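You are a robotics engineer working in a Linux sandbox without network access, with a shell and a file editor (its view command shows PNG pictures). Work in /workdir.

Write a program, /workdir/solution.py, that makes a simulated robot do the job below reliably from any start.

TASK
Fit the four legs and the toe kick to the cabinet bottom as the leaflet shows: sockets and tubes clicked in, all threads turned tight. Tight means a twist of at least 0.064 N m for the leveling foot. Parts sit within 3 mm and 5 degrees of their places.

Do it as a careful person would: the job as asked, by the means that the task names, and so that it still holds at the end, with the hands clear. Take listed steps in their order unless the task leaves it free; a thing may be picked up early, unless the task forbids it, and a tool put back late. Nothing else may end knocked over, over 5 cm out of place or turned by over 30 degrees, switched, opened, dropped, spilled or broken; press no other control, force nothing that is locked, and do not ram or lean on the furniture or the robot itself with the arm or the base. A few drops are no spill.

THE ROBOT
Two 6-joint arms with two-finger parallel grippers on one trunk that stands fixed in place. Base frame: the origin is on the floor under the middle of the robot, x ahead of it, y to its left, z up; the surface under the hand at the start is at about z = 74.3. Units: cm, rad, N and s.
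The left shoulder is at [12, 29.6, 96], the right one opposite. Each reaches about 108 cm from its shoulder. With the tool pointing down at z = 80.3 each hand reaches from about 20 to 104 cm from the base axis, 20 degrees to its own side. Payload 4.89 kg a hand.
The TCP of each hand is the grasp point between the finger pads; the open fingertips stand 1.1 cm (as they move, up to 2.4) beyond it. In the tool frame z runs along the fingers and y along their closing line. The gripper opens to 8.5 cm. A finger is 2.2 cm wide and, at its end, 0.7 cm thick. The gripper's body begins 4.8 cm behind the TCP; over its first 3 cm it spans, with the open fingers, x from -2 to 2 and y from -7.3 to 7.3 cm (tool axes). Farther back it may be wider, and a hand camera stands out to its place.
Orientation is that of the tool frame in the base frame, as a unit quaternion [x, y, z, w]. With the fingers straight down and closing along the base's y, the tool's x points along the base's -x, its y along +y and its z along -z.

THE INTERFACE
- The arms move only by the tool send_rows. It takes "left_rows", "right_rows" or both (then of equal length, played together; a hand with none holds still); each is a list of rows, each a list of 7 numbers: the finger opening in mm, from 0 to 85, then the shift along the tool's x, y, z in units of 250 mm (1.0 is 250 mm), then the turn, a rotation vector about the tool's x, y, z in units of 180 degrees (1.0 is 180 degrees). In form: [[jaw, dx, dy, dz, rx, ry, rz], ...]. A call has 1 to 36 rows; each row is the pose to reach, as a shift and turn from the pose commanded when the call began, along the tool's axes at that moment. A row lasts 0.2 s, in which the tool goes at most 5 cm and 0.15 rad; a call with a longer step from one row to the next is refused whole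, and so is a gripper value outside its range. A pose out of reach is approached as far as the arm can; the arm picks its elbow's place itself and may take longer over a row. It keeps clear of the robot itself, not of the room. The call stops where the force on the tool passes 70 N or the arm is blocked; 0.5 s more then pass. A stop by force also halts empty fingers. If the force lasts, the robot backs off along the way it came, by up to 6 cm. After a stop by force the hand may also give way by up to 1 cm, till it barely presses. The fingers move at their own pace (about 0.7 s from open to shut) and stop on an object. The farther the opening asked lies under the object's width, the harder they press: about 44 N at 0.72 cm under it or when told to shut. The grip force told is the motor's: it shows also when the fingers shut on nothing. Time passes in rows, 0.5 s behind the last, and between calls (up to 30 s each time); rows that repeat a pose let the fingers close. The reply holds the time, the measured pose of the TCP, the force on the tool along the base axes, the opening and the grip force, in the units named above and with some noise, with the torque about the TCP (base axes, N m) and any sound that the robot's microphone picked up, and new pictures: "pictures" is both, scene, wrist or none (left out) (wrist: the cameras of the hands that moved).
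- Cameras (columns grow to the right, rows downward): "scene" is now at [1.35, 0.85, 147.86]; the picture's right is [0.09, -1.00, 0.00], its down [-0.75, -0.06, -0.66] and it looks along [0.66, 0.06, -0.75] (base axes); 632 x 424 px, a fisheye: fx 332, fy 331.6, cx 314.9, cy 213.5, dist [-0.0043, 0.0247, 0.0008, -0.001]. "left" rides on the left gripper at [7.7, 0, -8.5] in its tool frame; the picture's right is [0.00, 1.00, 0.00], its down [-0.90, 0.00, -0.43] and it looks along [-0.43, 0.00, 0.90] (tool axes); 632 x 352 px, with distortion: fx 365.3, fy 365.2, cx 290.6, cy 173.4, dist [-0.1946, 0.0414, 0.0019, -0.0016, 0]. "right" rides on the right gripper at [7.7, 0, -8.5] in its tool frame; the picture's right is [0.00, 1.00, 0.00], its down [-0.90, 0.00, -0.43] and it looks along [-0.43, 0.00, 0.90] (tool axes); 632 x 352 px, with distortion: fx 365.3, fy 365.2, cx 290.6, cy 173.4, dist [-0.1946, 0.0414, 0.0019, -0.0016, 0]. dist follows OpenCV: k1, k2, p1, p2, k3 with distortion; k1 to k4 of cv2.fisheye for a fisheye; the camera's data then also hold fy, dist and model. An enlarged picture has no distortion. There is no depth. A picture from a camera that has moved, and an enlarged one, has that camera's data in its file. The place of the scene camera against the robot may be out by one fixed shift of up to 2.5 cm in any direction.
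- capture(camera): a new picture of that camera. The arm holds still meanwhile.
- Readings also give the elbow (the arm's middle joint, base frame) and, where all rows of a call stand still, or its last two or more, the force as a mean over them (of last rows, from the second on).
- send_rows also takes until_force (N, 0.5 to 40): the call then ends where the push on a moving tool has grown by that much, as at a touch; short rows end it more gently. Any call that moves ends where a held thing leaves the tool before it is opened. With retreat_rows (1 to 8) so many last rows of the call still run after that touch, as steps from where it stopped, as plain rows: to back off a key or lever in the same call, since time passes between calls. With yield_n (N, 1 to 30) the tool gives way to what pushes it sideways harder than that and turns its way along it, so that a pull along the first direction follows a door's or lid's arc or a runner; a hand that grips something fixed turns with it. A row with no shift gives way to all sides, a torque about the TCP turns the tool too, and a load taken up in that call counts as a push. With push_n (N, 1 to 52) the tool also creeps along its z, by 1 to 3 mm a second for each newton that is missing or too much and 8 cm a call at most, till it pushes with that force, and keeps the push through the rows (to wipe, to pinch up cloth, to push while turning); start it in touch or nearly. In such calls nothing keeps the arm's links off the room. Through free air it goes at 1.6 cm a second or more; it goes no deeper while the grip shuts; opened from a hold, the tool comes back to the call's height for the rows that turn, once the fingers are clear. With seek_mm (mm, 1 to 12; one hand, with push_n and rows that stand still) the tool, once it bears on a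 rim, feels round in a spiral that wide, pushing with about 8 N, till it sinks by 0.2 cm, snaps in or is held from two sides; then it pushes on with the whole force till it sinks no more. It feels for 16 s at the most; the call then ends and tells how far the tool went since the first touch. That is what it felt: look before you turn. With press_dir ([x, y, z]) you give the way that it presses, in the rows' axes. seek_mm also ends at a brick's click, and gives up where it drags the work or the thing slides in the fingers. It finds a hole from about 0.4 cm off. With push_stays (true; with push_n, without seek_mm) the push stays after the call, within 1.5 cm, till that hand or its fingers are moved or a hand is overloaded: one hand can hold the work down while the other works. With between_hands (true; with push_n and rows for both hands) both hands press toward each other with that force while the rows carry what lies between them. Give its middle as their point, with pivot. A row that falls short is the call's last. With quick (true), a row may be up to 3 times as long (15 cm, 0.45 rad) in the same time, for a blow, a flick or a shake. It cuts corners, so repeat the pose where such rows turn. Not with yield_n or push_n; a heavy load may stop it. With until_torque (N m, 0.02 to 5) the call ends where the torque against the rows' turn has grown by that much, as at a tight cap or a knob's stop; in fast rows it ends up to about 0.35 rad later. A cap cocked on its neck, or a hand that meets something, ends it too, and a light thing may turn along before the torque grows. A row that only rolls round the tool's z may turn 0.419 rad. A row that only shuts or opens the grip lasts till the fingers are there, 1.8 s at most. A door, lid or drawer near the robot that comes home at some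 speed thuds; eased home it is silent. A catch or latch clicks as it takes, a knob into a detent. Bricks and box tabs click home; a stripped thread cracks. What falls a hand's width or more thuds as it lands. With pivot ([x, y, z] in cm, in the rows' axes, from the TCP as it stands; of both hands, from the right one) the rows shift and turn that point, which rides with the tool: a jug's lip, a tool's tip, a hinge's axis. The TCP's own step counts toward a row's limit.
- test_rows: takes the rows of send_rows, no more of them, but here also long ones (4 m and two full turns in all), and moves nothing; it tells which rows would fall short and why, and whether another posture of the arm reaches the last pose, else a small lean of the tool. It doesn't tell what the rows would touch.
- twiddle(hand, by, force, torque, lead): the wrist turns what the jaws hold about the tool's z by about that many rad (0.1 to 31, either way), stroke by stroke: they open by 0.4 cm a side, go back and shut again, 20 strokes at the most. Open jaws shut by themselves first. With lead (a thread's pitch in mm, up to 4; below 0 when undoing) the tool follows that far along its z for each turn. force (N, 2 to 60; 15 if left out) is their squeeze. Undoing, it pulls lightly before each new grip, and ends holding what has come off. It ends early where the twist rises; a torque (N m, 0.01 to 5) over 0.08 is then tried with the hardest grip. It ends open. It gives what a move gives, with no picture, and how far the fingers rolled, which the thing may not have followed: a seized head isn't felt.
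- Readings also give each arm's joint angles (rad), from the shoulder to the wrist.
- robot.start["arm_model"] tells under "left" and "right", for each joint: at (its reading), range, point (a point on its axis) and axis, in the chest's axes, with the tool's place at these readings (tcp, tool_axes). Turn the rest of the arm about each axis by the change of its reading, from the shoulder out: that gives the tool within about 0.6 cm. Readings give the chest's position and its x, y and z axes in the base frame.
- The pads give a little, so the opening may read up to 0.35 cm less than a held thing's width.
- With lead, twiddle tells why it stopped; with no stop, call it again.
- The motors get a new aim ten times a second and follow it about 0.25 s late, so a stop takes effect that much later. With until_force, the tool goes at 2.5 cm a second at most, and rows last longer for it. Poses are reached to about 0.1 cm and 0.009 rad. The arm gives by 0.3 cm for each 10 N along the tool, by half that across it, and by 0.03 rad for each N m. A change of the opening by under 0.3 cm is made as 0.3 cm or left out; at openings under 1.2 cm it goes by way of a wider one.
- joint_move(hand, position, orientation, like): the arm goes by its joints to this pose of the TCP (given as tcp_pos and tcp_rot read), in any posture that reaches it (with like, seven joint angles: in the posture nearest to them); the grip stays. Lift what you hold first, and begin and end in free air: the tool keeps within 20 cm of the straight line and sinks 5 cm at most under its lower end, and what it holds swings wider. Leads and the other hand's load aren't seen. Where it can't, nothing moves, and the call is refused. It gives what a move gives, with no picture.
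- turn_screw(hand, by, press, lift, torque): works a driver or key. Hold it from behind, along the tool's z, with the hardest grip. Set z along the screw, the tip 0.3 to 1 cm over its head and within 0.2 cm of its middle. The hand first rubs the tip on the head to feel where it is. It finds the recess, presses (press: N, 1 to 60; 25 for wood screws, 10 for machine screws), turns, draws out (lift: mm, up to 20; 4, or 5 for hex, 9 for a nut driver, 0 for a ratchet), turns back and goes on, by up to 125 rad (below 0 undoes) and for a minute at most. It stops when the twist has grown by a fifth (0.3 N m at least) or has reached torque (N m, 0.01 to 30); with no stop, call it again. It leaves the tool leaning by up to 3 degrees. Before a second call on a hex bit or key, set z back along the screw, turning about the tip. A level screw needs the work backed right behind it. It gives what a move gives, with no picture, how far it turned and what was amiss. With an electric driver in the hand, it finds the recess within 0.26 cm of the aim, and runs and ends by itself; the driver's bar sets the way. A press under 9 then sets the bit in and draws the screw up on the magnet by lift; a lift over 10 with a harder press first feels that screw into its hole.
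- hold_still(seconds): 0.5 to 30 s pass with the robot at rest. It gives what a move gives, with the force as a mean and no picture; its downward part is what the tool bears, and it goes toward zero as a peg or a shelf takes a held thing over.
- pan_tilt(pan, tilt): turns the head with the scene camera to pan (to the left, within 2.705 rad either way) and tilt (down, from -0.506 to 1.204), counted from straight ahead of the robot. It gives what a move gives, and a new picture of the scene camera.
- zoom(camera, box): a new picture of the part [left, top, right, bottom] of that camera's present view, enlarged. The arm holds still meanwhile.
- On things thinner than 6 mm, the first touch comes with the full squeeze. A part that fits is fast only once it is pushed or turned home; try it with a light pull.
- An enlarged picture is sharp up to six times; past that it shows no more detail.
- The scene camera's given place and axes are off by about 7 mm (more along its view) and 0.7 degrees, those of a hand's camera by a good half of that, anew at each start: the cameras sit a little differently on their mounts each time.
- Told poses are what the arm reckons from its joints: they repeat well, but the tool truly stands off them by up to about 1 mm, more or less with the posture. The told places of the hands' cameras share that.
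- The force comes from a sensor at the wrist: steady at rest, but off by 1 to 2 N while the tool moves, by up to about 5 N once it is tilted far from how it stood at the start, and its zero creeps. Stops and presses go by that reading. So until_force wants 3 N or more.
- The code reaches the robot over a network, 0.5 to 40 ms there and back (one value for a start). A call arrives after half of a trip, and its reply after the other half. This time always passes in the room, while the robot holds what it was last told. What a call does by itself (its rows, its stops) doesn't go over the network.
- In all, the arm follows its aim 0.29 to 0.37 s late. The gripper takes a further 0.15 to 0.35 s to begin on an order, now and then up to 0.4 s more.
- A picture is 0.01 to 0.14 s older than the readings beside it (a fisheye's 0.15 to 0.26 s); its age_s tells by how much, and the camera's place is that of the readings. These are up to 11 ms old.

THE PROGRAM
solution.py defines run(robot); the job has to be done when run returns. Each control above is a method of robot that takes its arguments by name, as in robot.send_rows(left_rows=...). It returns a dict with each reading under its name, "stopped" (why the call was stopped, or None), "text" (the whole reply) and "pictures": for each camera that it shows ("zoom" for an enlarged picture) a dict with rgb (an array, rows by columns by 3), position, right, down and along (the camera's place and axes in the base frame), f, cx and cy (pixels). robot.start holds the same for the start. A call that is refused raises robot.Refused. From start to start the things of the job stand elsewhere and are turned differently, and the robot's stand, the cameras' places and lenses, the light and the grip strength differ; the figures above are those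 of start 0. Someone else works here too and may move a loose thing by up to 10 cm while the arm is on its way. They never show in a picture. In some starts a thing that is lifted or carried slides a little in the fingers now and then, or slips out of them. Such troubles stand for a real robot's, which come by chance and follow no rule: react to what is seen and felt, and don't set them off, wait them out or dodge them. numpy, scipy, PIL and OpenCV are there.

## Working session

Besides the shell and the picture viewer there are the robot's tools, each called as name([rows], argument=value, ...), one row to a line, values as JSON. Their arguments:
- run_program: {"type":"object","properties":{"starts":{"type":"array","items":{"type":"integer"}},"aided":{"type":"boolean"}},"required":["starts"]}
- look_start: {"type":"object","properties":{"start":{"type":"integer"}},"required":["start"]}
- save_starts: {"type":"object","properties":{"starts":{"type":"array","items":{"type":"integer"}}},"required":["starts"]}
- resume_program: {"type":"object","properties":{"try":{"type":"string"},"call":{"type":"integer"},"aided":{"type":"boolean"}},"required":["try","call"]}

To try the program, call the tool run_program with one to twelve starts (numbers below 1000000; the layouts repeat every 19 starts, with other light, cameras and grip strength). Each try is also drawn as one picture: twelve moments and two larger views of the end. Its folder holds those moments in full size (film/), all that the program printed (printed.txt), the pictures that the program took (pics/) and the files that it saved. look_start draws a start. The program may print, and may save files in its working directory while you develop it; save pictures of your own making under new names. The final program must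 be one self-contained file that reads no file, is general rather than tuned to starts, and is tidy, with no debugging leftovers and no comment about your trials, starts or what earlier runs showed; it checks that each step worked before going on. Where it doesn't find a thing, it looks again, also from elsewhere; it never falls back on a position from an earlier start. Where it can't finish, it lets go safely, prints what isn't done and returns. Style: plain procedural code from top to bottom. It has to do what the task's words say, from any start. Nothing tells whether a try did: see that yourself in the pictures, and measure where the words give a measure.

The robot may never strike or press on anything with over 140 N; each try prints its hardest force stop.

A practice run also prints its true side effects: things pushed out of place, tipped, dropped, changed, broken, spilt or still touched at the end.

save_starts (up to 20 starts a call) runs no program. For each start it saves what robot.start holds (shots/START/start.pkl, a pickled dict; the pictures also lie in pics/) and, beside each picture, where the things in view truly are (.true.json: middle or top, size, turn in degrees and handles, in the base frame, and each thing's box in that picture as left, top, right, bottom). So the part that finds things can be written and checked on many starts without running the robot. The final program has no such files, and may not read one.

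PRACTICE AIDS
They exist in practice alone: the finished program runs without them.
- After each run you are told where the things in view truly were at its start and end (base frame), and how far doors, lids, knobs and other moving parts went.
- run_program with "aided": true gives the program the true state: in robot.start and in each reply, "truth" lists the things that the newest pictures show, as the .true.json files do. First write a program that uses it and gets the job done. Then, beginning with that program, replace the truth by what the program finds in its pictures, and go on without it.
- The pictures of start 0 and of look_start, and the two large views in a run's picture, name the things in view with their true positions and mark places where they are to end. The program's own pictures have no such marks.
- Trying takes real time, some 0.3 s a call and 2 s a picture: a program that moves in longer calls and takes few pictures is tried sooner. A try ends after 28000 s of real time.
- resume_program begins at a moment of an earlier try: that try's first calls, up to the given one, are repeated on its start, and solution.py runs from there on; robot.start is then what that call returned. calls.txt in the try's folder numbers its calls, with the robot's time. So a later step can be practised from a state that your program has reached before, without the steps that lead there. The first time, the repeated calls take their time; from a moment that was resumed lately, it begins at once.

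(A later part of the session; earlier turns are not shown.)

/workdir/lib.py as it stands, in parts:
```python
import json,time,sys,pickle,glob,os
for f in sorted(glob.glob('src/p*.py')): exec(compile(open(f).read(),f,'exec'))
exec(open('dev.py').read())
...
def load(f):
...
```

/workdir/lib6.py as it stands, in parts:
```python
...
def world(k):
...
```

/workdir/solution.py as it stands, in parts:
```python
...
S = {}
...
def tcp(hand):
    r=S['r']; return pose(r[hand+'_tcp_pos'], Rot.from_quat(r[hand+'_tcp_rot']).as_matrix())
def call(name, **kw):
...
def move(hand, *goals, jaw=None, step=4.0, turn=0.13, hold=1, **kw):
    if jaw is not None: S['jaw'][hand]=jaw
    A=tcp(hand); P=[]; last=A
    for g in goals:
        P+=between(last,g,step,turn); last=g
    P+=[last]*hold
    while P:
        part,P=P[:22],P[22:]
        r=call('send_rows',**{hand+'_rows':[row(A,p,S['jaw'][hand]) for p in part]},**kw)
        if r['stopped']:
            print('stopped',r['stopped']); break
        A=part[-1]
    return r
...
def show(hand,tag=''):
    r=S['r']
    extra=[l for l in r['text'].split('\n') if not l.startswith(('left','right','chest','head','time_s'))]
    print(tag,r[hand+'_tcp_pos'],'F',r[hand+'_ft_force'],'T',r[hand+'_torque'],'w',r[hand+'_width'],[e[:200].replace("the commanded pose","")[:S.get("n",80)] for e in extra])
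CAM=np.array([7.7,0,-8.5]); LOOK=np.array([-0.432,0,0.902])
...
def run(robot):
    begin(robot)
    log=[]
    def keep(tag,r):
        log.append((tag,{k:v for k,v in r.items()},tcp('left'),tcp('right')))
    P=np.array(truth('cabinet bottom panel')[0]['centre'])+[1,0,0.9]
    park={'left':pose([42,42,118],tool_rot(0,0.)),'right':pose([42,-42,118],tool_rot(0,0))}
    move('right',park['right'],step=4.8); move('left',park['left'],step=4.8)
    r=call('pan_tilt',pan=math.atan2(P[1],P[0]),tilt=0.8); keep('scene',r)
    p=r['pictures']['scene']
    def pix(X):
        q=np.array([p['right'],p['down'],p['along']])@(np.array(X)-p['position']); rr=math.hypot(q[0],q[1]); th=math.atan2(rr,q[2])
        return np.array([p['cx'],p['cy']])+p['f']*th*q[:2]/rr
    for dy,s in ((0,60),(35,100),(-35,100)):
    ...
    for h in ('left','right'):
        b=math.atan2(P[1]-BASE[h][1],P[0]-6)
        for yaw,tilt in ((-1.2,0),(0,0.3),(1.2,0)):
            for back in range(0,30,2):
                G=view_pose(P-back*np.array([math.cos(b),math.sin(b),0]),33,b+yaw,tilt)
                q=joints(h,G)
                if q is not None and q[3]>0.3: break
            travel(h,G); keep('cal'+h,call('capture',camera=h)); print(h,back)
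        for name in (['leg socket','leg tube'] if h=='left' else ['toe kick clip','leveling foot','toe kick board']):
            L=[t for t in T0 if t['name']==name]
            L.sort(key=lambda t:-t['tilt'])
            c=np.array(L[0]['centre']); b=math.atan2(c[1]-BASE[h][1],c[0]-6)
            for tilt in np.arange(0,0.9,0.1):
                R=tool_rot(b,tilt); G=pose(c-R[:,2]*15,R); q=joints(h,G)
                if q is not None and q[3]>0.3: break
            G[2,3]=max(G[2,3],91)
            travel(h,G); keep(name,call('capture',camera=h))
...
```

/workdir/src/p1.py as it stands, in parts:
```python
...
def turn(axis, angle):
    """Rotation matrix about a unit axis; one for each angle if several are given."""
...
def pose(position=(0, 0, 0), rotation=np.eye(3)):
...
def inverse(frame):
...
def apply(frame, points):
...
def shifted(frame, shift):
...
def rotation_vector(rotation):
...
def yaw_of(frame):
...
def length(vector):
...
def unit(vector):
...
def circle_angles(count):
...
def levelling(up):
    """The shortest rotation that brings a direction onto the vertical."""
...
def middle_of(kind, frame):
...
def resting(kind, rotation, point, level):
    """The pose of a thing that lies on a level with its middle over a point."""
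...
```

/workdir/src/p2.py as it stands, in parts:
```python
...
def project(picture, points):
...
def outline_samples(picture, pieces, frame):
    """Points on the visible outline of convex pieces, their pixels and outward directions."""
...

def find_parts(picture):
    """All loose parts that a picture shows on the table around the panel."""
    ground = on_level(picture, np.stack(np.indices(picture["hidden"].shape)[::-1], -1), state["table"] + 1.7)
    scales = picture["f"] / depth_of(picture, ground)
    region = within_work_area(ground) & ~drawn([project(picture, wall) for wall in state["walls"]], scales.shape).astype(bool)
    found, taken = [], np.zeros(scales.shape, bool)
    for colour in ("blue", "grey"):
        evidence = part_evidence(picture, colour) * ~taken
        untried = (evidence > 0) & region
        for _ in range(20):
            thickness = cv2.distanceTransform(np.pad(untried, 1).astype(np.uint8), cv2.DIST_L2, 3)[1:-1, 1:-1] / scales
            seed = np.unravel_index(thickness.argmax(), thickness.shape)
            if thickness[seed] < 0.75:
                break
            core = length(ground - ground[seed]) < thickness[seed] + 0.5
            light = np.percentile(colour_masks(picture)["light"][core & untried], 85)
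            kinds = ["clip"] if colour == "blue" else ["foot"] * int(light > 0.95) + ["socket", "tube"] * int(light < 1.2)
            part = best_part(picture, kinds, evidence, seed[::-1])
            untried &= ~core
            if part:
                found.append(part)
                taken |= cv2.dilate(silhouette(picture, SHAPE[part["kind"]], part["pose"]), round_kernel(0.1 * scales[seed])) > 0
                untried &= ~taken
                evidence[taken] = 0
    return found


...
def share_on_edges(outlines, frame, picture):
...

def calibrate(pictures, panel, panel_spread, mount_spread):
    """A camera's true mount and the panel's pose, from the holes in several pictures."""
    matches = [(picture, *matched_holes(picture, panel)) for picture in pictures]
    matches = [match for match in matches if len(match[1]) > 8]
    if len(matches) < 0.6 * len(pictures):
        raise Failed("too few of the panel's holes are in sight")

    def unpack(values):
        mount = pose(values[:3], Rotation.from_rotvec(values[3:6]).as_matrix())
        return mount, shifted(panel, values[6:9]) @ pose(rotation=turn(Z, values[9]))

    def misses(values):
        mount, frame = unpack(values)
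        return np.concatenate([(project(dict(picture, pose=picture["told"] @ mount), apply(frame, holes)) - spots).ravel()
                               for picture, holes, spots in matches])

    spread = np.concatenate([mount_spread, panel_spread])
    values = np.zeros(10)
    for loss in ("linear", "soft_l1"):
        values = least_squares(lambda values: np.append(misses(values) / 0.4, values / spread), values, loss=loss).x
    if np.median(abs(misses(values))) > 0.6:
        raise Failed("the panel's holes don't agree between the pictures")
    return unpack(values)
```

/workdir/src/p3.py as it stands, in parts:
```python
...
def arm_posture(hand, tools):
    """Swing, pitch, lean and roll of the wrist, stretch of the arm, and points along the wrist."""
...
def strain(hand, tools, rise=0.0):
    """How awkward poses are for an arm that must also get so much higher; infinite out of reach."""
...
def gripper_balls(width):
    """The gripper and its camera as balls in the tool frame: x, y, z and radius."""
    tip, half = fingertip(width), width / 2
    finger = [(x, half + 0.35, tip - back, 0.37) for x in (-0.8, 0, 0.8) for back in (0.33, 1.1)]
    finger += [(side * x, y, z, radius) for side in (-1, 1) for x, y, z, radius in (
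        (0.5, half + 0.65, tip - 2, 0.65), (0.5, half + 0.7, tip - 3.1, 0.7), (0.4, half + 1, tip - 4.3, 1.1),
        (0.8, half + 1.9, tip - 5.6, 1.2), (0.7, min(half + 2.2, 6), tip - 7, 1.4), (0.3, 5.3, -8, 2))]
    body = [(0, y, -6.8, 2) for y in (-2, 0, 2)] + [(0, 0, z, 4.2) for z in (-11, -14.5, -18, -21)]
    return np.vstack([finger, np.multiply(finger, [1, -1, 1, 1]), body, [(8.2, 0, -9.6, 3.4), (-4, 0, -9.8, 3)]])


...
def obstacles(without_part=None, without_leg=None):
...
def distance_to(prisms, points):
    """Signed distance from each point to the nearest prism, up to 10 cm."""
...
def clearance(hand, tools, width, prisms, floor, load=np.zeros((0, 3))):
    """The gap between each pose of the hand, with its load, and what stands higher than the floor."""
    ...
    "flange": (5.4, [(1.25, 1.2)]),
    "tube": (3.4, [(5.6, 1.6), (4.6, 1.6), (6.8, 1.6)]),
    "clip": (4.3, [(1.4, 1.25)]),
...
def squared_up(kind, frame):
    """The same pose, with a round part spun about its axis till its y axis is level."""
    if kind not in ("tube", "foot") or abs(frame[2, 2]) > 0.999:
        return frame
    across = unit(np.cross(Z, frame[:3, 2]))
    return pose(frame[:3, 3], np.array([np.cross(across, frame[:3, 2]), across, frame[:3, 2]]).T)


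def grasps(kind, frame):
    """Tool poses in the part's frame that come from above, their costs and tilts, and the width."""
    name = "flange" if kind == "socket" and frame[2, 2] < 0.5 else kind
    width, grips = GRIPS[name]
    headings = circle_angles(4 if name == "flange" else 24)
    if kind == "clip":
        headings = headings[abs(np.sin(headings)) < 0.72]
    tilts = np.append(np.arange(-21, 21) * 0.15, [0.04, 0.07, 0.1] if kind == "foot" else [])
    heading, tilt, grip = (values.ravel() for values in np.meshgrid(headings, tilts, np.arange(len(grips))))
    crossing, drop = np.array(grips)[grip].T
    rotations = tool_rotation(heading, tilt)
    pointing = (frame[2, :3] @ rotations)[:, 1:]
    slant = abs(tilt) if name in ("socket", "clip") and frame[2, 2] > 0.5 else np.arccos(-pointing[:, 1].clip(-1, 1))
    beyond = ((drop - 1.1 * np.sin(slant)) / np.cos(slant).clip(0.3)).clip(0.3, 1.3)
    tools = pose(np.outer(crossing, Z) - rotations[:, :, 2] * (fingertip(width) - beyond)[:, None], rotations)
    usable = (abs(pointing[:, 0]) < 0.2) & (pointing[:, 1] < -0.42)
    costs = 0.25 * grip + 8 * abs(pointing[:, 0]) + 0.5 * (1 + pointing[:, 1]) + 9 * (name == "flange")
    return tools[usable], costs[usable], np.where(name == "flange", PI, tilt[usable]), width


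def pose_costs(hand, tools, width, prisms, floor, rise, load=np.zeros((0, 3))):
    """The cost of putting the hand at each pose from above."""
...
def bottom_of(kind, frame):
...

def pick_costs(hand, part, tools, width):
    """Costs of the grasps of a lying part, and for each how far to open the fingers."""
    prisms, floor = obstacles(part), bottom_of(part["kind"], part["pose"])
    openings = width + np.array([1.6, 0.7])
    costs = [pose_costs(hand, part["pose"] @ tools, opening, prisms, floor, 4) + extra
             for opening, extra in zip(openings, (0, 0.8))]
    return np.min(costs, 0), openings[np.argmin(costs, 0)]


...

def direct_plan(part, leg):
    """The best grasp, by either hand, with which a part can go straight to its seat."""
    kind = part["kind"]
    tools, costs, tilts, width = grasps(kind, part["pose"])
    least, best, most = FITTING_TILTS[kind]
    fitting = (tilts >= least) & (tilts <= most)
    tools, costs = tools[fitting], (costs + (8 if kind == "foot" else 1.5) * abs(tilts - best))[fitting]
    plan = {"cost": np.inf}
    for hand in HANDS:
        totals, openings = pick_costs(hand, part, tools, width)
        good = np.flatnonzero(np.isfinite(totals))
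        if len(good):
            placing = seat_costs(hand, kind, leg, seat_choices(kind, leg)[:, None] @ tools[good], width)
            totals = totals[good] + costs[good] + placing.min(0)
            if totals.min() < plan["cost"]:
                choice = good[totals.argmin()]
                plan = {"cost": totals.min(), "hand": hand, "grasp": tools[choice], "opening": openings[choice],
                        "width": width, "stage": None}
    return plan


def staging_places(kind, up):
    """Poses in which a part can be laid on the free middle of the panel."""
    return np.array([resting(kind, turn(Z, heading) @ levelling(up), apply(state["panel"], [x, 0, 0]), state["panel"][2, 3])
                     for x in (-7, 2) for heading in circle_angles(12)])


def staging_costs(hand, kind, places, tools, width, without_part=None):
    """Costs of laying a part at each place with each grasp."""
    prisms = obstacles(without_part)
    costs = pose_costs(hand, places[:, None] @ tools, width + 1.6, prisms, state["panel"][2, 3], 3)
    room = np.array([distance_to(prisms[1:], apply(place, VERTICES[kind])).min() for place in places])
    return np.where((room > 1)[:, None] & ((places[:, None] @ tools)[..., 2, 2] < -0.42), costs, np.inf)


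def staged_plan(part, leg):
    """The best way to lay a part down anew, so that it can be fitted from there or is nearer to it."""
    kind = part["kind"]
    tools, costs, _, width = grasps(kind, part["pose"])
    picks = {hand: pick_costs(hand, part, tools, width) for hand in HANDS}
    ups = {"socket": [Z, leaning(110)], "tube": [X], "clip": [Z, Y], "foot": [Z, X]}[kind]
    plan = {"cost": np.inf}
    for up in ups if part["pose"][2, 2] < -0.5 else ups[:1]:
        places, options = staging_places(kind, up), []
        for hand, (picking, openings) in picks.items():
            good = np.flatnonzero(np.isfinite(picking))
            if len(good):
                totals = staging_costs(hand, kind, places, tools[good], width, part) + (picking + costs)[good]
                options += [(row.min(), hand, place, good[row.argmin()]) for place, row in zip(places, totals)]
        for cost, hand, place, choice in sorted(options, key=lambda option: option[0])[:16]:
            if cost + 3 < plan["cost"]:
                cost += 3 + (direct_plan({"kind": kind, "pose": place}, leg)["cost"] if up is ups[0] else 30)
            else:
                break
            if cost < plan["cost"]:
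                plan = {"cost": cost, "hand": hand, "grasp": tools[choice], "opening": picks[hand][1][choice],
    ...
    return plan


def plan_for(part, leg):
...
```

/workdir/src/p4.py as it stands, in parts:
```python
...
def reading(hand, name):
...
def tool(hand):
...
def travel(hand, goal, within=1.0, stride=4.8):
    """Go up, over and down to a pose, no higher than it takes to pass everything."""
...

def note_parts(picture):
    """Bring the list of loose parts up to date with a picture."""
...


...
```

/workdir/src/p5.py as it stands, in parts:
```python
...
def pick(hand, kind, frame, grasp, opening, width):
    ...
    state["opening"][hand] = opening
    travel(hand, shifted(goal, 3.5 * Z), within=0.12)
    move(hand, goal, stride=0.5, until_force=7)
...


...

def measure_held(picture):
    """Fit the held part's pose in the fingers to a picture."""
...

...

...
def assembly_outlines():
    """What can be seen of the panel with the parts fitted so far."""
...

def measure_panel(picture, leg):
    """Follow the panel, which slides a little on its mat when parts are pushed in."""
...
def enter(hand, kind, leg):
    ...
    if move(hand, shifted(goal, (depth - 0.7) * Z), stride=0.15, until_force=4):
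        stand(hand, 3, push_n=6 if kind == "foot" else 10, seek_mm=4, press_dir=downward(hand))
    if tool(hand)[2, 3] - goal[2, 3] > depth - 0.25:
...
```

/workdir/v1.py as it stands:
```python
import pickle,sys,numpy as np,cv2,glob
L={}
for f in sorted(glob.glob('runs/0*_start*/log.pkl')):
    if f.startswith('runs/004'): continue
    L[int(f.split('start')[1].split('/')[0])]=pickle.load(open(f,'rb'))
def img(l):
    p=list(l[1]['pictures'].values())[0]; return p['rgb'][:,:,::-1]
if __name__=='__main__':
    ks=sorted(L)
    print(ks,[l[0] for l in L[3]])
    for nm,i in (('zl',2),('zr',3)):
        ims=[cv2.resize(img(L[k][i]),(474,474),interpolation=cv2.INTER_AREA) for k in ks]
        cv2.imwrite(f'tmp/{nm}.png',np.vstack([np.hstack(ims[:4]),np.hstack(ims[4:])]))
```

View /workdir/tmp/a.png

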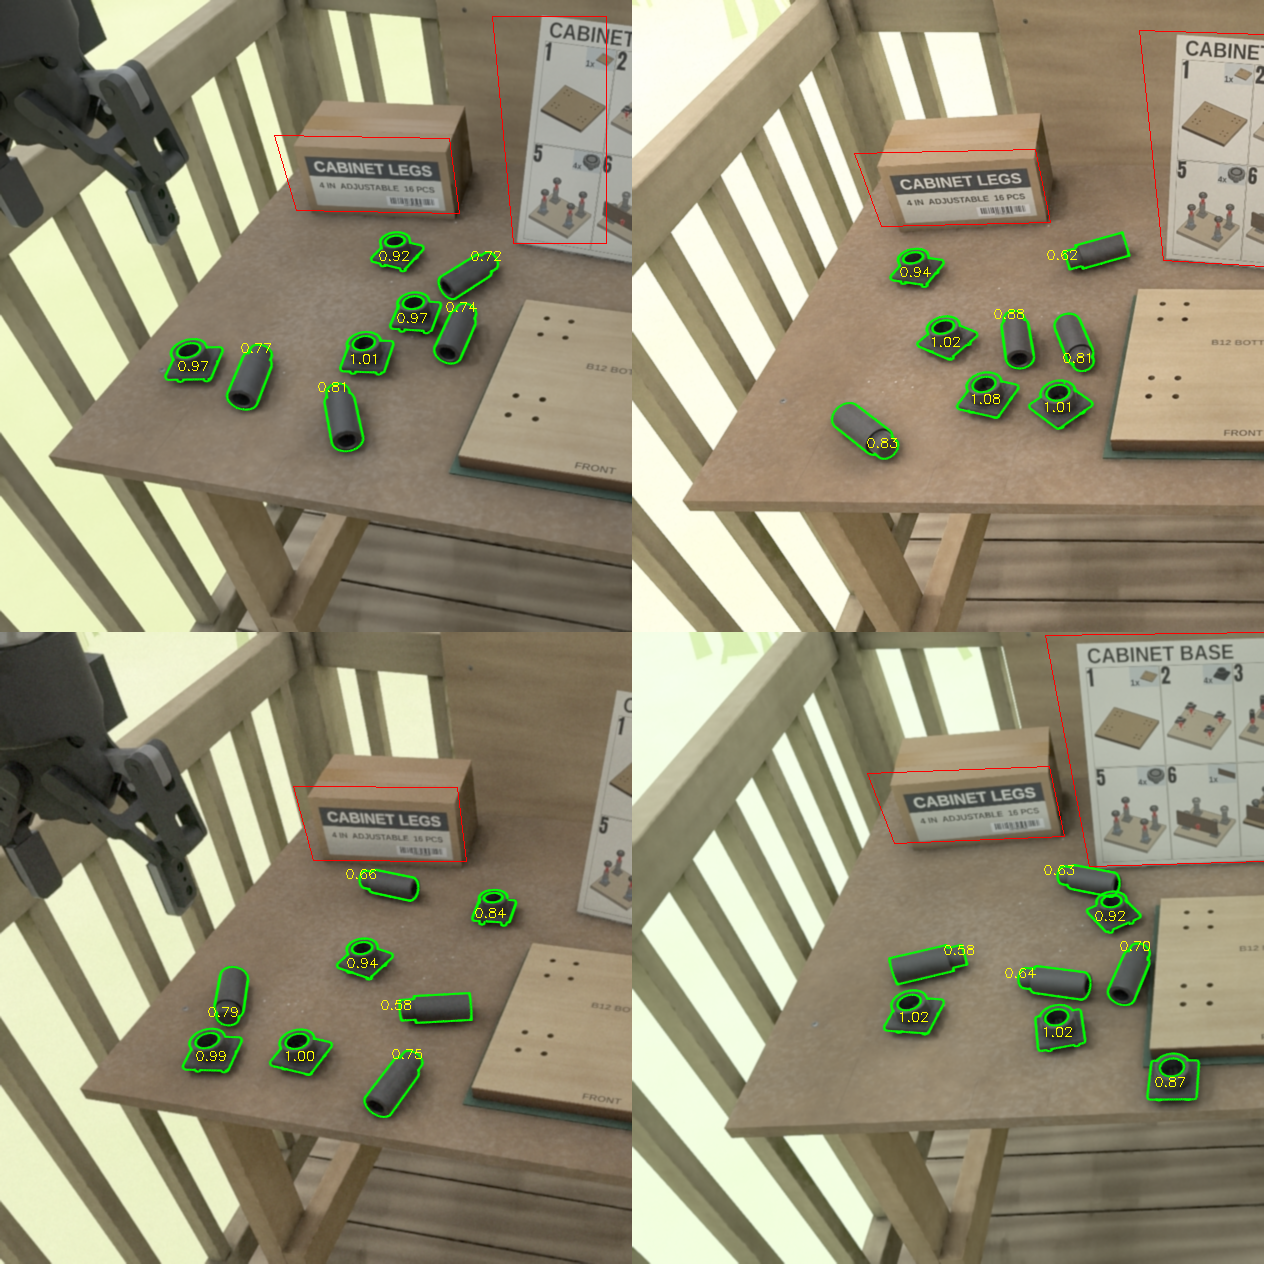

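```bash
cd /workdir && python3 - <<'EOF'
s=open('src/p3.py').read()
s=s.replace('''    finger = [(x, half + 0.35, tip - back, 0.37) for x in (-0.8, 0, 0.8) for back in (0.33, 1.1)]
''','''    finger = [(x, half + 0.35, tip - back, 0.37) for x in (-0.8, 0, 0.8) for back in (0.33, 1.1)]
    finger += [(x, half + 0.65, tip - 0.05, 0) for x in (-1.05, 1.05)]
''')
s=s.replace('''"tube": (3.4, [(5.6, 1.6), (4.6, 1.6), (6.8, 1.6)]),''','''"tube": (3.4, [(5.6, 1.6), (4.4, 1.6), (7.0, 1.6), (5.6, 0.5), (3.2, 0.5), (7.4, 0.5)]),''')
s=s.replace('''    headings = circle_angles(4 if name == "flange" else 24)
''','''    headings = circle_angles({"flange": 4, "tube": 48}.get(name, 24))
''')
s=s.replace('''.clip(0.3, 1.3)
    tools = pose(''','''.clip(0.4, 1.3)
    tools = pose(''')
s=s.replace('''usable = (abs(pointing[:, 0]) < 0.2) & (pointing[:, 1] < -0.42)''','''usable = (abs(pointing[:, 0]) < 0.52) & (pointing[:, 1] < -0.42)''')
s=s.replace('''def pick_costs(hand, part, tools, width):
    """Costs of the grasps of a lying part, and for each how far to open the fingers."""
    prisms, floor = obstacles(part), bottom_of(part["kind"], part["pose"])
    openings = width + np.array([1.6, 0.7])
    costs = [pose_costs(hand, part["pose"] @ tools, opening, prisms, floor, 4) + extra
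             for opening, extra in zip(openings, (0, 0.8))]
    return np.min(costs, 0), openings[np.argmin(costs, 0)]
''','''def backed_off(tools, distance):
    """The poses moved upward in the plane of the pads."""
    closing = tools[..., :3, 1]
    return shifted(tools, distance * unit(Z - closing[..., 2:] * closing))


def pick_costs(hand, part, tools, width):
    """Costs of the grasps of a lying part, and for each how far to open the fingers."""
    prisms, floor = obstacles(part), bottom_of(part["kind"], part["pose"])
    openings = width + np.array([1.6, 0.7])
    costs = [np.max([pose_costs(hand, backed_off(part["pose"] @ tools, back), opening, prisms, floor, 2)
                     for back in (0, 2.5)], 0) + extra for opening, extra in zip(openings, (0, 0.8))]
    return np.min(costs, 0), openings[np.argmin(costs, 0)]
''')
s=s.replace('''        good = np.flatnonzero(np.isfinite(totals))
        if len(good):
            placing''','''        good = cheapest(totals + costs, 40)
        if len(good):
            placing''')
s=s.replace('''            good = np.flatnonzero(np.isfinite(picking))
''','''            good = cheapest(picking + costs, 80)
''')
s=s.replace('''def direct_plan(part, leg):''','''def cheapest(costs, count):
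    order = np.argsort(costs)[:count]
    return order[np.isfinite(costs[order])]


def direct_plan(part, leg):''')
s=s.replace('''        for cost, hand, place, choice in sorted(options, key=lambda option: option[0])[:16]:
            if cost + 3 < plan["cost"]:
                cost += 3 + (direct_plan({"kind": kind, "pose": place}, leg)["cost"] if up is ups[0] else 30)
            else:
                break
''','''        for cost, hand, place, choice in sorted(options, key=lambda option: option[0]):
            if cost + 4.5 >= plan["cost"]:
                break
            cost += 3 + (direct_plan({"kind": kind, "pose": place}, leg)["cost"] if up is ups[0] else 30)
''')
open('src/p3.py','w').write(s)
s=open('src/p5.py').read()
s=s.replace("travel(hand, shifted(goal, 3.5 * Z), within=0.12)","travel(hand, backed_off(goal, 3.5), within=0.12)")
open('src/p5.py','w').write(s)
EOF
python3 t9.py | grep -v "socket\|clip"
```

```text
start 3 [66.57 16.05]
   tube  l0.9(t0.90) l1.0(t0.75) l1.0(t0.90) l2.5(t0.90) 1s
   foot  r0.5(t0.00) l1.0(t0.00) r0.5(t0.00) r5.0S(t0.75) 3s
start 4 [76.5  16.04]
   tube  l1.1(t0.75) l1.1(t0.75) l1.1(t0.90) l4.1(t0.75) 0s
   foot  l0.8(t0.00) l1.4(t0.04) r0.5(t0.00) NONE[79. -8. 77.]90 2s
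start 6 [76.45  0.93]
   tube  l1.0(t0.90) l1.0(t0.90) l1.0(t0.90) l1.0(t0.90) 1s
   foot  r0.8(t0.00) l1.3(t0.00) r0.7(t0.00) 1s
start 7 [81.56  1.02]
   tube  l1.2(t0.90) l1.6(t0.90) l6.5(t1.05) NONE[105.  23.  76.]84 1s
   foot  r1.5(t0.04) r5.0S(t0.30) r4.5S(t0.75) r4.7S(t0.75) 3s
start 9 [81.47 16.06]
   tube  l1.0(t0.90) l1.0(t0.75) l4.2(t0.90) l2.8(t1.05) 0s
   foot  l2.7(t0.10) l0.7(t0.00) r0.6(t0.00) l1.1(t0.00) 11s
start 10 [81.54 -4.04]
   tube  l0.9(t0.90) l1.0(t0.75) l2.7(t0.90) r3.0(t0.75) 1s
   foot  r1.1(t0.00) r5.6S(t0.30) r0.6(t0.00) r4.8S(t0.60) 6s
start 14 [66.45  5.95]
   tube  l1.0(t0.90) l1.4(t1.05) l2.5(t0.90) l1.1(t0.75) 1s
   foot  r0.7(t0.00) l2.7(t0.10) r2.0(t0.00) 0s
start 15 [66.42  5.91]
   tube  l1.1(t0.90) l1.2(t0.90) l1.2(t0.90) r1.2(t0.75) 1s
   foot  r0.5(t0.00) l0.5(t0.00) r1.0(t0.00) r1.3(t0.00) 1s
```

```bash
cd /workdir && cat > t11.py <<'EOF'
exec(open('lib6.py').read())
world(7)
for kind in ('socket',):
    for leg in LEGS: state['fitted'][kind,leg]=pose([*leg,SEATED[kind]])
for leg in LEGS[:3]: state['fitted']['tube',leg]=pose([*leg,SEATED['tube']])
t=[t for t in L[7][2][1]['truth'] if 'tube' in t['name'] and t['centre'][0]>100][0]; print(t)
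F=resting('tube',turn(Z,math.radians(t['yaw'])+PI)@turn(Y,PI/2),t['centre'],74.)
part={'kind':'tube','pose':squared_up('tube',F)}; state['loose']=[part]
tools,costs,tilts,w=grasps('tube',part['pose']); T=part['pose']@tools
st=strain('left',T); ok=np.isfinite(st)
print(len(T),ok.sum(),'min roll',abs(T[ok,2,1]).min())
for op in (5.0,4.1):
    g=clearance('left',T[ok],op,obstacles(part),74.); print(op,(g>0).sum(),(g==-1).sum())
c,o=pick_costs('left',part,tools,w); print(np.sort(c)[:5])
pl=plan_for(part,LEGS[3]); print(pl['cost'])
for i in np.flatnonzero(ok)[np.argsort(abs(T[ok,2,1]))][:8]:
    b=gripper_balls(4.1); print(T[i,:3,3],T[i,:3,2],T[i,2,1].round(2),(apply(T[i],b[:,:3])[:,2]-b[:,3]).min().round(2),arm_posture('left',T[i])[1].round(1))
EOF
python3 t11.py
```

```text
{'name': 'leg tube', 'centre': [104.6, 23.2, 75.7], 'size': [3.4, 3.4, 8.6], 'yaw': 119.0, 'tilt': 90, 'foot_top_z': [74.0, 77.4]}
1608 334 min roll 0.0
5.0 73 257
4.1 79 249
[0.46 0.49 0.57 0.58 0.59]
inf
[105.48  21.6   76.29] [ 0.4  -0.73 -0.56] 0.0 71.44 80.8
[104.47  23.43  76.75] [ 0.4  -0.73 -0.56] 0.0 71.9 79.6
[103.31  25.53  76.75] [ 0.4  -0.73 -0.56] 0.0 71.9 78.3
[105.34  21.86  76.75] [ 0.4  -0.73 -0.56] 0.0 71.9 80.6
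[104.81  22.83  76.29] [ 0.4  -0.73 -0.56] 0.0 71.44 80.0
[104.22  23.88  76.29] [ 0.4  -0.73 -0.56] 0.0 71.44 79.4
[105.43  21.71  76.97] [ 0.36 -0.64 -0.68] 0.0 74.01 81.0
[103.39  25.38  76.97] [ 0.36 -0.64 -0.68] 0.0 74.01 78.7
```

```bash
cd /workdir && python3 - <<'EOF'
s=open('src/p3.py').read()
a=s.index('def staging_places'); b=s.index('def staged_plan')
s=s[:a]+'''def staging_places(kind, up):
    """Poses in which a part can be laid on the middle of the panel or on the table beside it."""
    spots = [apply(state["panel"], spot) for spot in ((-7, 0, 0), (2, 0, 0), (-8, 30, -PANEL_HEIGHT), (-8, -46, -PANEL_HEIGHT))]
    return np.array([resting(kind, turn(Z, heading) @ levelling(up), spot, spot[2]) for spot in spots for heading in circle_angles(12)])


def staging_costs(hand, kind, places, tools, width, without_part=None):
    """Costs of laying a part at each place with each grasp."""
    prisms, costs = obstacles(without_part), np.full((len(places), len(tools)), np.inf)
    for row, place in zip(costs, places):
        floor, from_above = bottom_of(kind, place), (place @ tools)[:, 2, 2] < -0.42
        if distance_to(prisms[prisms[:, 7] > floor + 0.35], apply(place, VERTICES[kind])).min() > 1.5:
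            row[from_above] = pose_costs(hand, place @ tools[from_above], width + 1.6, prisms, floor, 3)
            row += 0.02 * length(place[:3, 3] - state["panel"][:3, 3])
    return costs


'''+s[b:]
s=s.replace('''            cost += 3 + (direct_plan({"kind": kind, "pose": place}, leg)["cost"] if up is ups[0] else 30)
''','''            cost += 3 + (min(direct_plan({"kind": kind, "pose": place}, leg)["cost"], 15) if up is ups[0] else 30)
''')
open('src/p3.py','w').write(s)
EOF
python3 t11.py | sed -n 6p;  python3 t9.py | grep -v "socket\|clip"
```

```text
inf
start 3 [66.57 16.05]
   tube  l0.9(t0.90) l1.0(t0.75) l1.0(t0.90) l2.5(t0.90) 1s
   foot  r0.5(t0.00) l1.0(t0.00) r0.5(t0.00) r5.1S(t0.75) 4s
start 4 [76.5  16.04]
   tube  l1.1(t0.75) l1.1(t0.75) l1.1(t0.90) l4.1(t0.75) 0s
   foot  l0.8(t0.00) l1.4(t0.04) r0.5(t0.00) NONE[79. -8. 77.]90 3s
start 6 [76.45  0.93]
   tube  l1.0(t0.90) l1.0(t0.90) l1.0(t0.90) l1.0(t0.90) 1s
   foot  r0.8(t0.00) l1.3(t0.00) r0.7(t0.00) 1s
start 7 [81.56  1.02]
   tube  l1.2(t0.90) l1.6(t0.90) l6.5(t1.05) NONE[105.  23.  76.]84 2s
   foot  r1.5(t0.04) r5.1S(t0.30) r4.7S(t0.75) r4.8S(t0.75) 4s
start 9 [81.47 16.06]
   tube  l1.0(t0.90) l1.0(t0.75) l4.2(t0.90) l2.8(t1.05) 0s
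   foot  l2.7(t0.10) l0.7(t0.00) r0.6(t0.00) l1.1(t0.00) 13s
start 10 [81.54 -4.04]
   tube  l0.9(t0.90) l1.0(t0.75) l2.7(t0.90) r3.0(t0.75) 0s
   foot  r1.1(t0.00) r5.7S(t0.30) r0.6(t0.00) r4.9S(t0.60) 7s
start 14 [66.45  5.95]
   tube  l1.0(t0.90) l1.4(t1.05) l2.5(t0.90) l1.1(t0.75) 1s
   foot  r0.7(t0.00) l2.7(t0.10) r2.0(t0.00) 0s
start 15 [66.42  5.91]
   tube  l1.1(t0.90) l1.2(t0.90) l1.2(t0.90) r1.2(t0.75) 1s
   foot  r0.5(t0.00) l0.5(t0.00) r1.0(t0.00) r1.3(t0.00) 1s
```

```bash
cd /workdir && sed -i 's/across = unit(np.cross(Z, frame\[:3, 2\]))/across = unit(np.cross(frame[:3, 2], Z))/' src/p3.py && python3 t9.py | grep "tube" && cat > devwrap.py <<'EOF'


# ================================================================ development aids
import pickle, time, base64, traceback, zlib
np.set_printoptions(precision=2, suppress=True, linewidth=200)
DEV = {"calls": 0, "truth": [], "pics": 0, "log": open("dev.txt", "w"), "t0": time.process_time()}
NAMES = {'leg socket': 'socket', 'leg tube': 'tube', 'toe kick clip': 'clip', 'leveling foot': 'foot', 'toe kick board': 'board', 'cabinet bottom panel': 'panel'}

def log(*a):
    print("[%d t%.0f]" % (DEV["calls"], state["reading"]["time_s"]), *a, file=DEV["log"], flush=True)

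def print(*a, _print=print, **k):
    _print(*a, **k)
    if "file" not in k: log("PRINT", *a)

def snapshot_state():
    keep = {k: v for k, v in state.items() if k not in ("robot",)}
    keep["reading"] = {k: v for k, v in state["reading"].items() if k != "pictures"}
    keep["head"] = dict(state["head"], rgb=np.zeros(state["head"]["rgb"].shape, np.uint8))
    return keep

def save_state(tag):
    with open("states.pkl", "ab") as f:
        pickle.dump((DEV["calls"], tag, zlib.compress(pickle.dumps(snapshot_state()))), f)

def wrap(name, before=None, after=None):
    inner = globals()[name]
    def outer(*a, **k):
        if before: before(*a, **k)
        r = inner(*a, **k)
        if after: after(r, *a, **k)
        return r
    globals()[name] = outer

def after_command(r, name, **k):
    DEV["calls"] += 1
    if r.get("truth"): DEV["truth"] = r["truth"]
    extra = [l[:170] for l in r["text"].split("\n") if l and not l.startswith(("left", "right", "chest", "head pan", "time_s"))]
    opts = {x: (v if x != "press_dir" else "") for x, v in k.items() if not x.endswith("_rows")}
    hand = k.get("hand") or ("left" if "left_rows" in k else "right")
    if name in ("send_rows", "twiddle") and (opts or extra or DEV.get("all")):
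        log("   ", name, hand[0], opts, np.array(r[hand + "_tcp_pos"]), "F", r[hand + "_ft_force"], "T", r[hand + "_torque"], "w", r[hand + "_width"], [e.replace("; the commanded pose is now the measured one", "") for e in extra])
wrap("command", after=after_command)

def truth_error(kind, F):
    v = VERTICES[kind]; c = apply(F, (v.min(0) + v.max(0)) / 2 if kind != "panel" else [0, 0, -0.9])
    T = [t for t in DEV["truth"] if NAMES.get(t["name"]) == kind]
    tilt = math.degrees(math.acos(np.clip(F[2, 2], -1, 1)))
    if not T: return "%s tilt%.0f" % (c, tilt)
    t = min(T, key=lambda t: length(c - t["centre"]))
    return "%s err%s tilt%.0f/%s yaw%.1f/%s" % (c, c - t["centre"], tilt, t["tilt"], math.degrees(yaw_of(F)), t["yaw"])

def overlay(picture, items, tag):
    im = (255 * (picture["rgb"][:, :, ::-1].clip(0, 255) / 255.) ** 0.7).astype(np.uint8).copy()
    for outlines, F, text in items:
        for pieces, _, facing in outlines:
            if facing is not None and unit(picture["pose"][:3, 3] - F[:3, 3]) @ F[:3, :3] @ facing < 0.25: continue
            for u in outline_samples(picture, pieces, F)[1]:
                cv2.circle(im, tuple(np.round(u * 8).astype(int)), 4, (0, 255, 0), -1, cv2.LINE_AA, 3)
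        if text:
            u = project(picture, F[:3, 3]); cv2.putText(im, text, (int(u[0]) - 20, int(u[1])), 0, 0.45, (0, 255, 255), 1)
    cv2.imwrite("o%04d_%s.jpg" % (DEV["calls"], tag), im)

def after_find(found, picture):
    overlay(picture, [(OUTLINES[p["kind"]], p["pose"], "%.2f" % p["score"]) for p in found], "parts")
    for p in found:
        if picture["camera"] == "scene" or p["sight"] > 0.8: log("  saw", picture["camera"], p["kind"], "%.2f s%.2f" % (p["score"], p["sight"]), truth_error(p["kind"], p["pose"]))
wrap("find_parts", after=after_find)
wrap("note_parts", before=lambda p: save_state("note"))
wrap("choose", after=lambda plan, *a: log("plan", a, plan.get("hand"), "%.1f" % plan["cost"], "STAGE" if plan.get("stage") is not None else "", middle_of(a[0], plan["part"]["pose"]), plan["part"]["seen by"], "grasp tilt %.2f" % math.acos(np.clip(-plan["grasp"][2, 2], -1, 1)) if "grasp" in plan else ""))
wrap("pick", after=lambda r, hand, *a: log("picked", tool(hand)[:3, 3], "w", reading(hand, "width")))

def before_held(picture):
    save_state("held"); DEV["prior"] = state["held"]["pose"]
def after_held(r, picture):
    h = state["held"]; F = tool(h["hand"]) @ h["pose"]; d = inverse(DEV["prior"]) @ h["pose"]
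    log("held", h["kind"], "share %.2f" % share_on_edges(OUTLINES[h["kind"]], F, picture), "moved", d[:3, 3], (rotation_vector(d[:3, :3]) * 57.3).round(1), truth_error(h["kind"], F))
    DEV["held"] = (picture, OUTLINES[h["kind"]], F)
    overlay(picture, [(OUTLINES[h["kind"]], F, "")], "held")
wrap("measure_held", before_held, after_held)

def after_panel(r, picture, leg):
    log("panel share %.2f" % share_on_edges(assembly_outlines(), state["panel"], picture), "moved", state["panel"][:3, 3] - DEV["P"][:3, 3], "%.4f" % (yaw_of(state["panel"]) - yaw_of(DEV["P"])), truth_error("panel", state["panel"]))
    overlay(picture, [(assembly_outlines(), state["panel"], "")], "panel")
wrap("measure_panel", lambda p, leg: DEV.update(P=state["panel"]), after_panel)
wrap("calibrate", after=lambda r, *a: log("calibrated", r[0][:3, 3], rotation_vector(r[0][:3, :3]) * 100, truth_error("panel", r[1])))
wrap("prepare", after=lambda r: log("prepared: table %.2f" % state["table"], "holder", state["holder"] is not None, "board", state["board"] is not None, "walls", [(w[[0, 4]].mean(0)[:2].round().tolist(), round(w[:, 2].max())) for w in state["walls"]]))
wrap("install", before=lambda kind, leg, *a: (save_state("install"), log("======== install", kind, leg, "cpu %.0f" % (time.process_time() - DEV["t0"]))))
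wrap("enter", after=lambda goal, hand, *a: log("entered: off goal", tool(hand)[:3, 3] - goal[:3, 3]))
wrap("let_go", before=lambda hand: log("let go at", (tool(hand) @ state["held"]["pose"])[:3, 3] - state["panel"][:3, 3]))

RESUME = None
_run = run
def run(robot):
    try:
        if RESUME:
            global prepare, install
            real_install = install
            def prepare():
                state.update(pickle.loads(zlib.decompress(base64.b64decode(RESUME))), reading=robot.start)
            def install(kind, leg, *a):
                if (kind, leg) not in state["fitted"]: real_install(kind, leg, *a)
        _run(robot)
    except BaseException:
        print(traceback.format_exc()[-900:])
    print("END calls", DEV["calls"], "time", state["reading"]["time_s"], "cpu %.0f" % (time.process_time() - DEV["t0"]), "fitted", len(state["fitted"]))
EOF
cat > build.py <<'EOF'
import sys,glob,pickle,base64
src=''.join(open(f).read() for f in sorted(glob.glob('src/p*.py')))
if sys.argv[1]!='final':
    src+=open('devwrap.py').read()
if sys.argv[1]=='resume':
    f=open(glob.glob('runs/'+sys.argv[2]+'/states.pkl')[0],'rb'); S=[]
    try:
        while True: S.append(pickle.load(f))
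    except EOFError: pass
    s=[s for s in S if s[0]<=int(sys.argv[3]) and s[1]==(sys.argv[4] if len(sys.argv)>4 else 'install')][-1]
    print('resume at call',s[0],s[1])
    src=src.replace('RESUME = None','RESUME = %r'%base64.b64encode(s[2]).decode())
if len(sys.argv)>5 or sys.argv[1]=='extra': src+=open(sys.argv[-1]).read()
open('solution.py','w').write(src)
compile(src,'solution.py','exec')
EOF
python3 build.py dev
```

```text
   tube  l0.9(t0.90) l1.0(t0.75) l1.0(t0.90) l2.5(t0.90) 1s
   tube  l1.1(t0.75) l1.1(t0.75) l1.1(t0.90) l4.1(t0.75) 0s
   tube  l1.0(t0.90) l1.0(t0.90) l1.0(t0.90) l1.0(t0.90) 1s
   tube  l1.2(t0.90) l1.6(t0.90) l5.2S(t1.80) l8.1S(t2.10) 4s
   tube  l1.0(t0.90) l1.0(t0.75) l4.2(t0.90) l2.8(t1.05) 1s
   tube  l0.9(t0.90) l1.0(t0.75) l2.7(t0.90) r3.0(t0.75) 1s
   tube  l1.0(t0.90) l1.4(t1.05) l2.5(t0.90) l1.1(t0.75) 2s
   tube  l1.1(t0.90) l1.2(t0.90) l1.2(t0.90) r1.2(t0.75) 1s
```

run_program(starts=[0], aided=true)

```text
start 0: the program ran to its end; ended at 1230 s after 328 calls; force stops 0; side effects: none; picture: runs/011_start0/film.png
truly, at the start (base frame, cm): toe kick clip middle [56.7, -41.0, 75.2], turned 98.0 degrees; toe kick clip middle [93.8, -28.0, 75.2], turned -83.0 degrees; toe kick board middle [81.4, -31.5, 79.5], turned -90.0 degrees; leg socket middle [53.0, 26.5, 75.8], turned 173.0 degrees; leg tube middle [87.4, 52.4, 75.7], turned 60.0 degrees; leveling foot middle [52.0, -19.3, 75.7], turned -60.0 degrees; leg socket middle [63.6, 42.7, 75.8], turned 107.0 degrees; leg tube middle [62.2, 25.8, 75.7], turned 54.0 degrees; leveling foot middle [68.9, -47.4, 75.7], turned -60.0 degrees; leg socket middle [72.1, 27.9, 75.8], turned -110.0 degrees; leg tube middle [84.8, 29.0, 75.7], turned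 165.0 degrees; leveling foot middle [67.6, -22.4, 76.7], turned -90.0 degrees; leg socket middle [74.6, 42.2, 75.8], turned -69.0 degrees; leg tube middle [89.1, 38.1, 75.7], turned 80.0 degrees; leveling foot middle [72.9, -31.9, 75.7], turned -35.0 degrees; cabinet bottom panel middle [71.5, 1.0, 75.2], turned -90.0 degrees
truly, at the end (base frame, cm): toe kick clip middle [64.0, -8.6, 79.9], turned -94.0 degrees; toe kick clip middle [65.4, 10.8, 79.9], turned -91.0 degrees; toe kick board middle [81.4, -31.5, 79.5], turned -90.0 degrees; leg socket middle [79.3, -9.7, 77.0], turned 176.0 degrees; leg tube middle [80.7, 9.9, 81.2], turned 148.0 degrees; leveling foot middle [79.3, -9.7, 85.3], turned 116.0 degrees; leg socket middle [64.9, -8.7, 77.0], turned 86.0 degrees; leg tube middle [79.3, -9.7, 81.2], turned 149.0 degrees; leveling foot middle [64.9, -8.7, 85.3], turned 156.0 degrees; leg socket middle [80.7, 9.9, 77.0], turned -94.0 degrees; leg tube middle [66.3, 10.9, 81.2], turned 151.0 degrees; leveling foot middle [80.7, 9.9, 85.3], turned 114.0 degrees; leg socket middle [66.3, 10.9, 77.0], turned -94.0 degrees; leg tube middle [64.9, -8.7, 81.2], turned 143.0 degrees; leveling foot middle [66.3, 10.9, 85.3], turned -173.0 degrees
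the clip stuck on the tube; trying again
END calls 328 time 1230.1 cpu 56 fitted 14
```

```bash
cd /workdir && ls runs/011_start0 | head -5 && grep -v "saw\|push_n': \(12\|25\)" runs/011_start0/dev.txt | cut -c1-250 | sed 's/send_rows//' | head -64
```

```text
calls.txt
dev.txt
film
film.png
o0034_parts.jpg
[17 t29] calibrated [-0.06 -0.4  -0.37] [-0.23 -0.1  -0.44] [71.57  1.06 75.23] err[0.07 0.06 0.03] tilt0/0 yaw0.0/-90.0
[30 t58] calibrated [-0.06 -0.22 -0.4 ] [-0.36  0.36 -0.51] [71.61  1.03 75.18] err[ 0.11  0.03 -0.02] tilt0/0 yaw-0.1/-90.0
[30 t58] calibrated [-1.69 -0.72  1.46] [ 0.67 -0.01  1.78] [71.59  1.05 75.21] err[0.09 0.05 0.01] tilt0/0 yaw-0.0/-90.0
[36 t63] prepared: table 74.01 holder True board True walls [([104.0, 44.0], 86), ([91.0, 2.0], 108)]
[36 t63] ======== install socket (9.2, -9.8) cpu 18
[36 t63] plan ('socket', (9.2, -9.8)) right 0.5  [53.12 26.55 75.76] None grasp tilt 0.00
[39 t87] plan ('socket', (9.2, -9.8)) right 0.5  [53.22 26.63 75.53] right grasp tilt 0.00
[41 t93]      r {'until_force': 7} [53.08 26.55 77.74] F [-0.1, -0.1, 1.9] T [0.01, 0.02, 0.01] w 5.66 []
[42 t95] picked [53.11 26.61 78.05] w 3.86
[44 t99] held socket share 0.83 moved [ 0.04  0.13 -0.04] [-0.5  0.9  1.3] [76.27 -6.12 83.64] err[ 0.27  0.18 -0.26] tilt1/3 yaw1.0/-179.0
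[44 t99] panel share 0.99 moved [ 0.03 -0.    0.  ] -0.0010 [71.62  1.05 75.21] err[0.12 0.05 0.01] tilt0/0 yaw-0.1/-90.0
[48 t106]      r {'until_force': 4} [80.75 -8.83 80.03] F [0.3, 0.6, 0.8] T [0.02, -0.09, -0.01] w 3.86 ["stopped in row 11 (right hand): the force on the tool changed by as much as was asked; the commanded pose now lies on the row's line, a
[49 t124]      r {'push_n': 10, 'seek_mm': 4, 'press_dir': ''} [81.03 -9.02 79.36] F [-6.5, 10.1, 8.7] T [0.23, 0.11, -0.21] w 3.82 ['the right tool went since the first touch: [0.22, -0.23, -0.02]']
[49 t124] entered: off goal [ 0.33 -0.09 -0.16]
[52 t130]      r {'push_n': 38, 'press_dir': ''} [81.02 -8.99 79.26] F [-14.4, 6.8, 37.0] T [0.11, 0.43, -0.31] w 3.82 ['heard: snap']
[55 t133] let go at [  9.55 -10.03  -1.16]
[56 t136] ======== install socket (9.2, 9.8) cpu 19
[56 t136] plan ('socket', (9.2, 9.8)) left 0.5  [72.23 27.97 75.76] None grasp tilt 0.00
[60 t146] plan ('socket', (9.2, 9.8)) left 0.5  [72.13 27.99 75.75] left grasp tilt 0.00
[62 t151]      l {'until_force': 7} [72.18 28.03 77.94] F [0.4, -0.1, 0.5] T [-0.01, 0.06, 0.01] w 5.66 []
[63 t154] picked [72.18 28.01 77.95] w 3.94
[65 t157] held socket share 0.82 moved [ 0.08 -0.25 -0.03] [-2.6 -0.2  0.1] [79.49 15.92 84.34] err[ 0.19  0.12 -0.06] tilt2/0 yaw90.0/-90.0
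[65 t157] panel share 0.94 moved [ 0.12 -0.32  0.  ] 0.0010 [71.74  0.72 75.21] err[0.04 0.12 0.01] tilt0/0 yaw-0.0/-90.0
[69 t163]      l {'until_force': 4} [80.9  10.44 80.11] F [0.0, -0.1, 1.0] T [0.04, 0.01, 0.0] w 3.94 ["stopped in row 8 (left hand): the force on the tool changed by as much as was asked; the commanded pose now lies on the row's line, as fa
[70 t167]      l {'push_n': 10, 'seek_mm': 4, 'press_dir': ''} [81.03 10.41 79.31] F [-1.0, 0.8, 2.4] T [-0.08, -0.05, -0.02] w 3.94 ['the left tool went since the first touch: [0.14, -0.02, -0.78]', 'stopped in row 3 (left hand): it sank an
[70 t167] entered: off goal [ 0.1  -0.04  0.12]
[74 t173] let go at [ 9.35  9.78 -0.91]
[75 t175] ======== install socket (-5.2, -9.8) cpu 20
[75 t175] plan ('socket', (-5.2, -9.8)) left 0.5  [63.75 42.8  75.76] None grasp tilt 0.00
[77 t178] plan ('socket', (-5.2, -9.8)) left 0.5  [63.77 42.78 75.62] left grasp tilt 0.00
[79 t185]      l {'until_force': 7} [63.75 42.85 77.85] F [0.6, -0.5, 0.6] T [0.05, 0.11, 0.0] w 5.62 []
[80 t186] picked [63.75 42.84 77.98] w 3.94
[82 t190] held socket share 0.80 moved [0.1  0.03 0.08] [-0.4 -1.  -1.2] [68.02 -4.   84.25] err[ 0.22 -0.   -0.05] tilt1/2 yaw-0.7/90.0
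[82 t190] panel share 0.72 moved [ 0.01 -0.07  0.01] 0.0046 [71.75  0.66 75.22] err[0.05 0.06 0.02] tilt0/0 yaw0.2/-90.0
[86 t197]      l {'until_force': 4} [66.66 -9.28 79.94] F [1.1, -0.7, 0.3] T [0.11, 0.0, -0.03] w 3.94 ["stopped in row 9 (left hand): the force on the tool changed by as much as was asked; the commanded pose now lies on the row's line, as f
[87 t215]      l {'push_n': 10, 'seek_mm': 4, 'press_dir': ''} [66.2 -9.2 79.3] F [-0.7, -0.5, 8.2] T [-0.05, 0.02, 0.02] w 3.86 ['the left tool went since the first touch: [-0.48, 0.05, -0.07]']
[87 t215] entered: off goal [-0.39  0.04  0.05]
[90 t220]      l {'push_n': 38, 'press_dir': ''} [66.15 -9.26 79.16] F [-8.6, 5.1, 38.0] T [0.11, 0.16, 0.11] w 3.86 ['heard: snap']
[92 t223] let go at [-5.56 -9.85 -0.99]
[93 t225] ======== install socket (-5.2, 9.8) cpu 22
[93 t225] plan ('socket', (-5.2, 9.8)) left 0.5  [74.93 42.63 75.4 ] None grasp tilt 0.00
[95 t229] plan ('socket', (-5.2, 9.8)) left 0.5  [74.59 42.31 75.75] left grasp tilt 0.00
[97 t235]      l {'until_force': 7} [74.64 42.35 77.96] F [-0.6, -0.3, 0.7] T [0.02, -0.07, 0.01] w 5.66 []
[98 t238] picked [74.64 42.35 77.97] w 3.78
[100 t242] held socket share 0.93 moved [ 0.19  0.04 -0.18] [ 0.  -0.8  0.8] [63.89  6.03 84.19] err[ 0.19  0.03 -0.21] tilt1/0 yaw0.6/-89.0
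[100 t242] panel share 0.59 moved [-0.42  0.04  0.01] -0.0063 [71.33  0.7  75.23] err[0.03 0.1  0.03] tilt0/0 yaw-0.1/-90.0
[103 t247]      l {'until_force': 4} [66.07 10.49 80.11] F [0.1, -0.4, 0.8] T [0.05, -0.01, 0.01] w 3.78 ["stopped in row 9 (left hand): the force on the tool changed by as much as was asked; the commanded pose now lies on the row's line, as
[104 t253]      l {'push_n': 10, 'seek_mm': 4, 'press_dir': ''} [66.28 10.36 79.31] F [-0.5, -0.1, 2.0] T [0.03, -0.07, 0.01] w 3.74 ['the left tool went since the first touch: [0.22, -0.12, -0.78]', 'stopped in row 3 (left hand): it sank an
[104 t253] entered: off goal [ 0.2  -0.1  -0.07]
[108 t259] let go at [-4.93  9.74 -1.1 ]
[109 t261] ======== install tube (9.2, -9.8) cpu 23
[109 t261] plan ('tube', (9.2, -9.8)) left 1.0  [62.35 25.9  75.69] None grasp tilt 0.90
[112 t267] plan ('tube', (9.2, -9.8)) left 1.0  [62.13 25.54 75.06] left grasp tilt 0.90
[114 t275]      l {'until_force': 7} [60.95 23.99 76.32] F [0.5, 0.3, 2.2] T [-0.1, 0.16, 0.07] w 5.03 ["stopped in row 9 (left hand): the force on the tool changed by as much as was asked; the commanded pose now lies on the row's line, as f
[115 t276] picked [60.96 23.94 76.51] w 3.39
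[118 t283] held tube share 0.85 moved [ 0.39 -0.09 -0.26] [-0.2 -1.4  7.4] [79.87 -2.9  86.27] err[ 0.27 -0.1  -0.23] tilt44/44 yaw159.9/150.0
[118 t283] panel share 0.69 moved [ 0.05 -0.07  0.  ] -0.0054 [71.38  0.62 75.23] err[0.08 0.02 0.03] tilt0/0 yaw-0.5/-90.0
[120 t288]      l {'until_force': 4} [79.47 -8.79 85.05] F [1.2, -0.5, 2.0] T [-0.04, -0.1, 0.11] w 3.39 ["stopped in row 9 (left hand): the force on the tool changed by as much as was asked; the commanded pose now lies on the row's line, as
[121 t292]      l {'push_n': 10, 'seek_mm': 4, 'press_dir': ''} [79.63 -8.9  83.59] F [0.1, -0.1, 2.7] T [0.05, 0.09, 0.1] w 3.39 ['the left tool went since the first touch: [0.16, -0.12, -1.45]', 'stopped in row 3 (left hand): it sank and b
[121 t292] entered: off goal [ 0.21 -0.14  0.11]
[124 t297]      l {'push_n': 38, 'press_dir': ''} [79.65 -8.89 83.44] F [-2.3, 1.9, 37.3] T [0.0, 0.15, 0.05] w 3.39 ['heard: snap']
[127 t300] let go at [  9.5  -10.06   0.79]
[128 t302] ======== install tube (9.2, 9.8) cpu 25
[128 t302] plan ('tube', (9.2, 9.8)) left 1.1  [87.52 52.54 75.7 ] None grasp tilt 0.75
```

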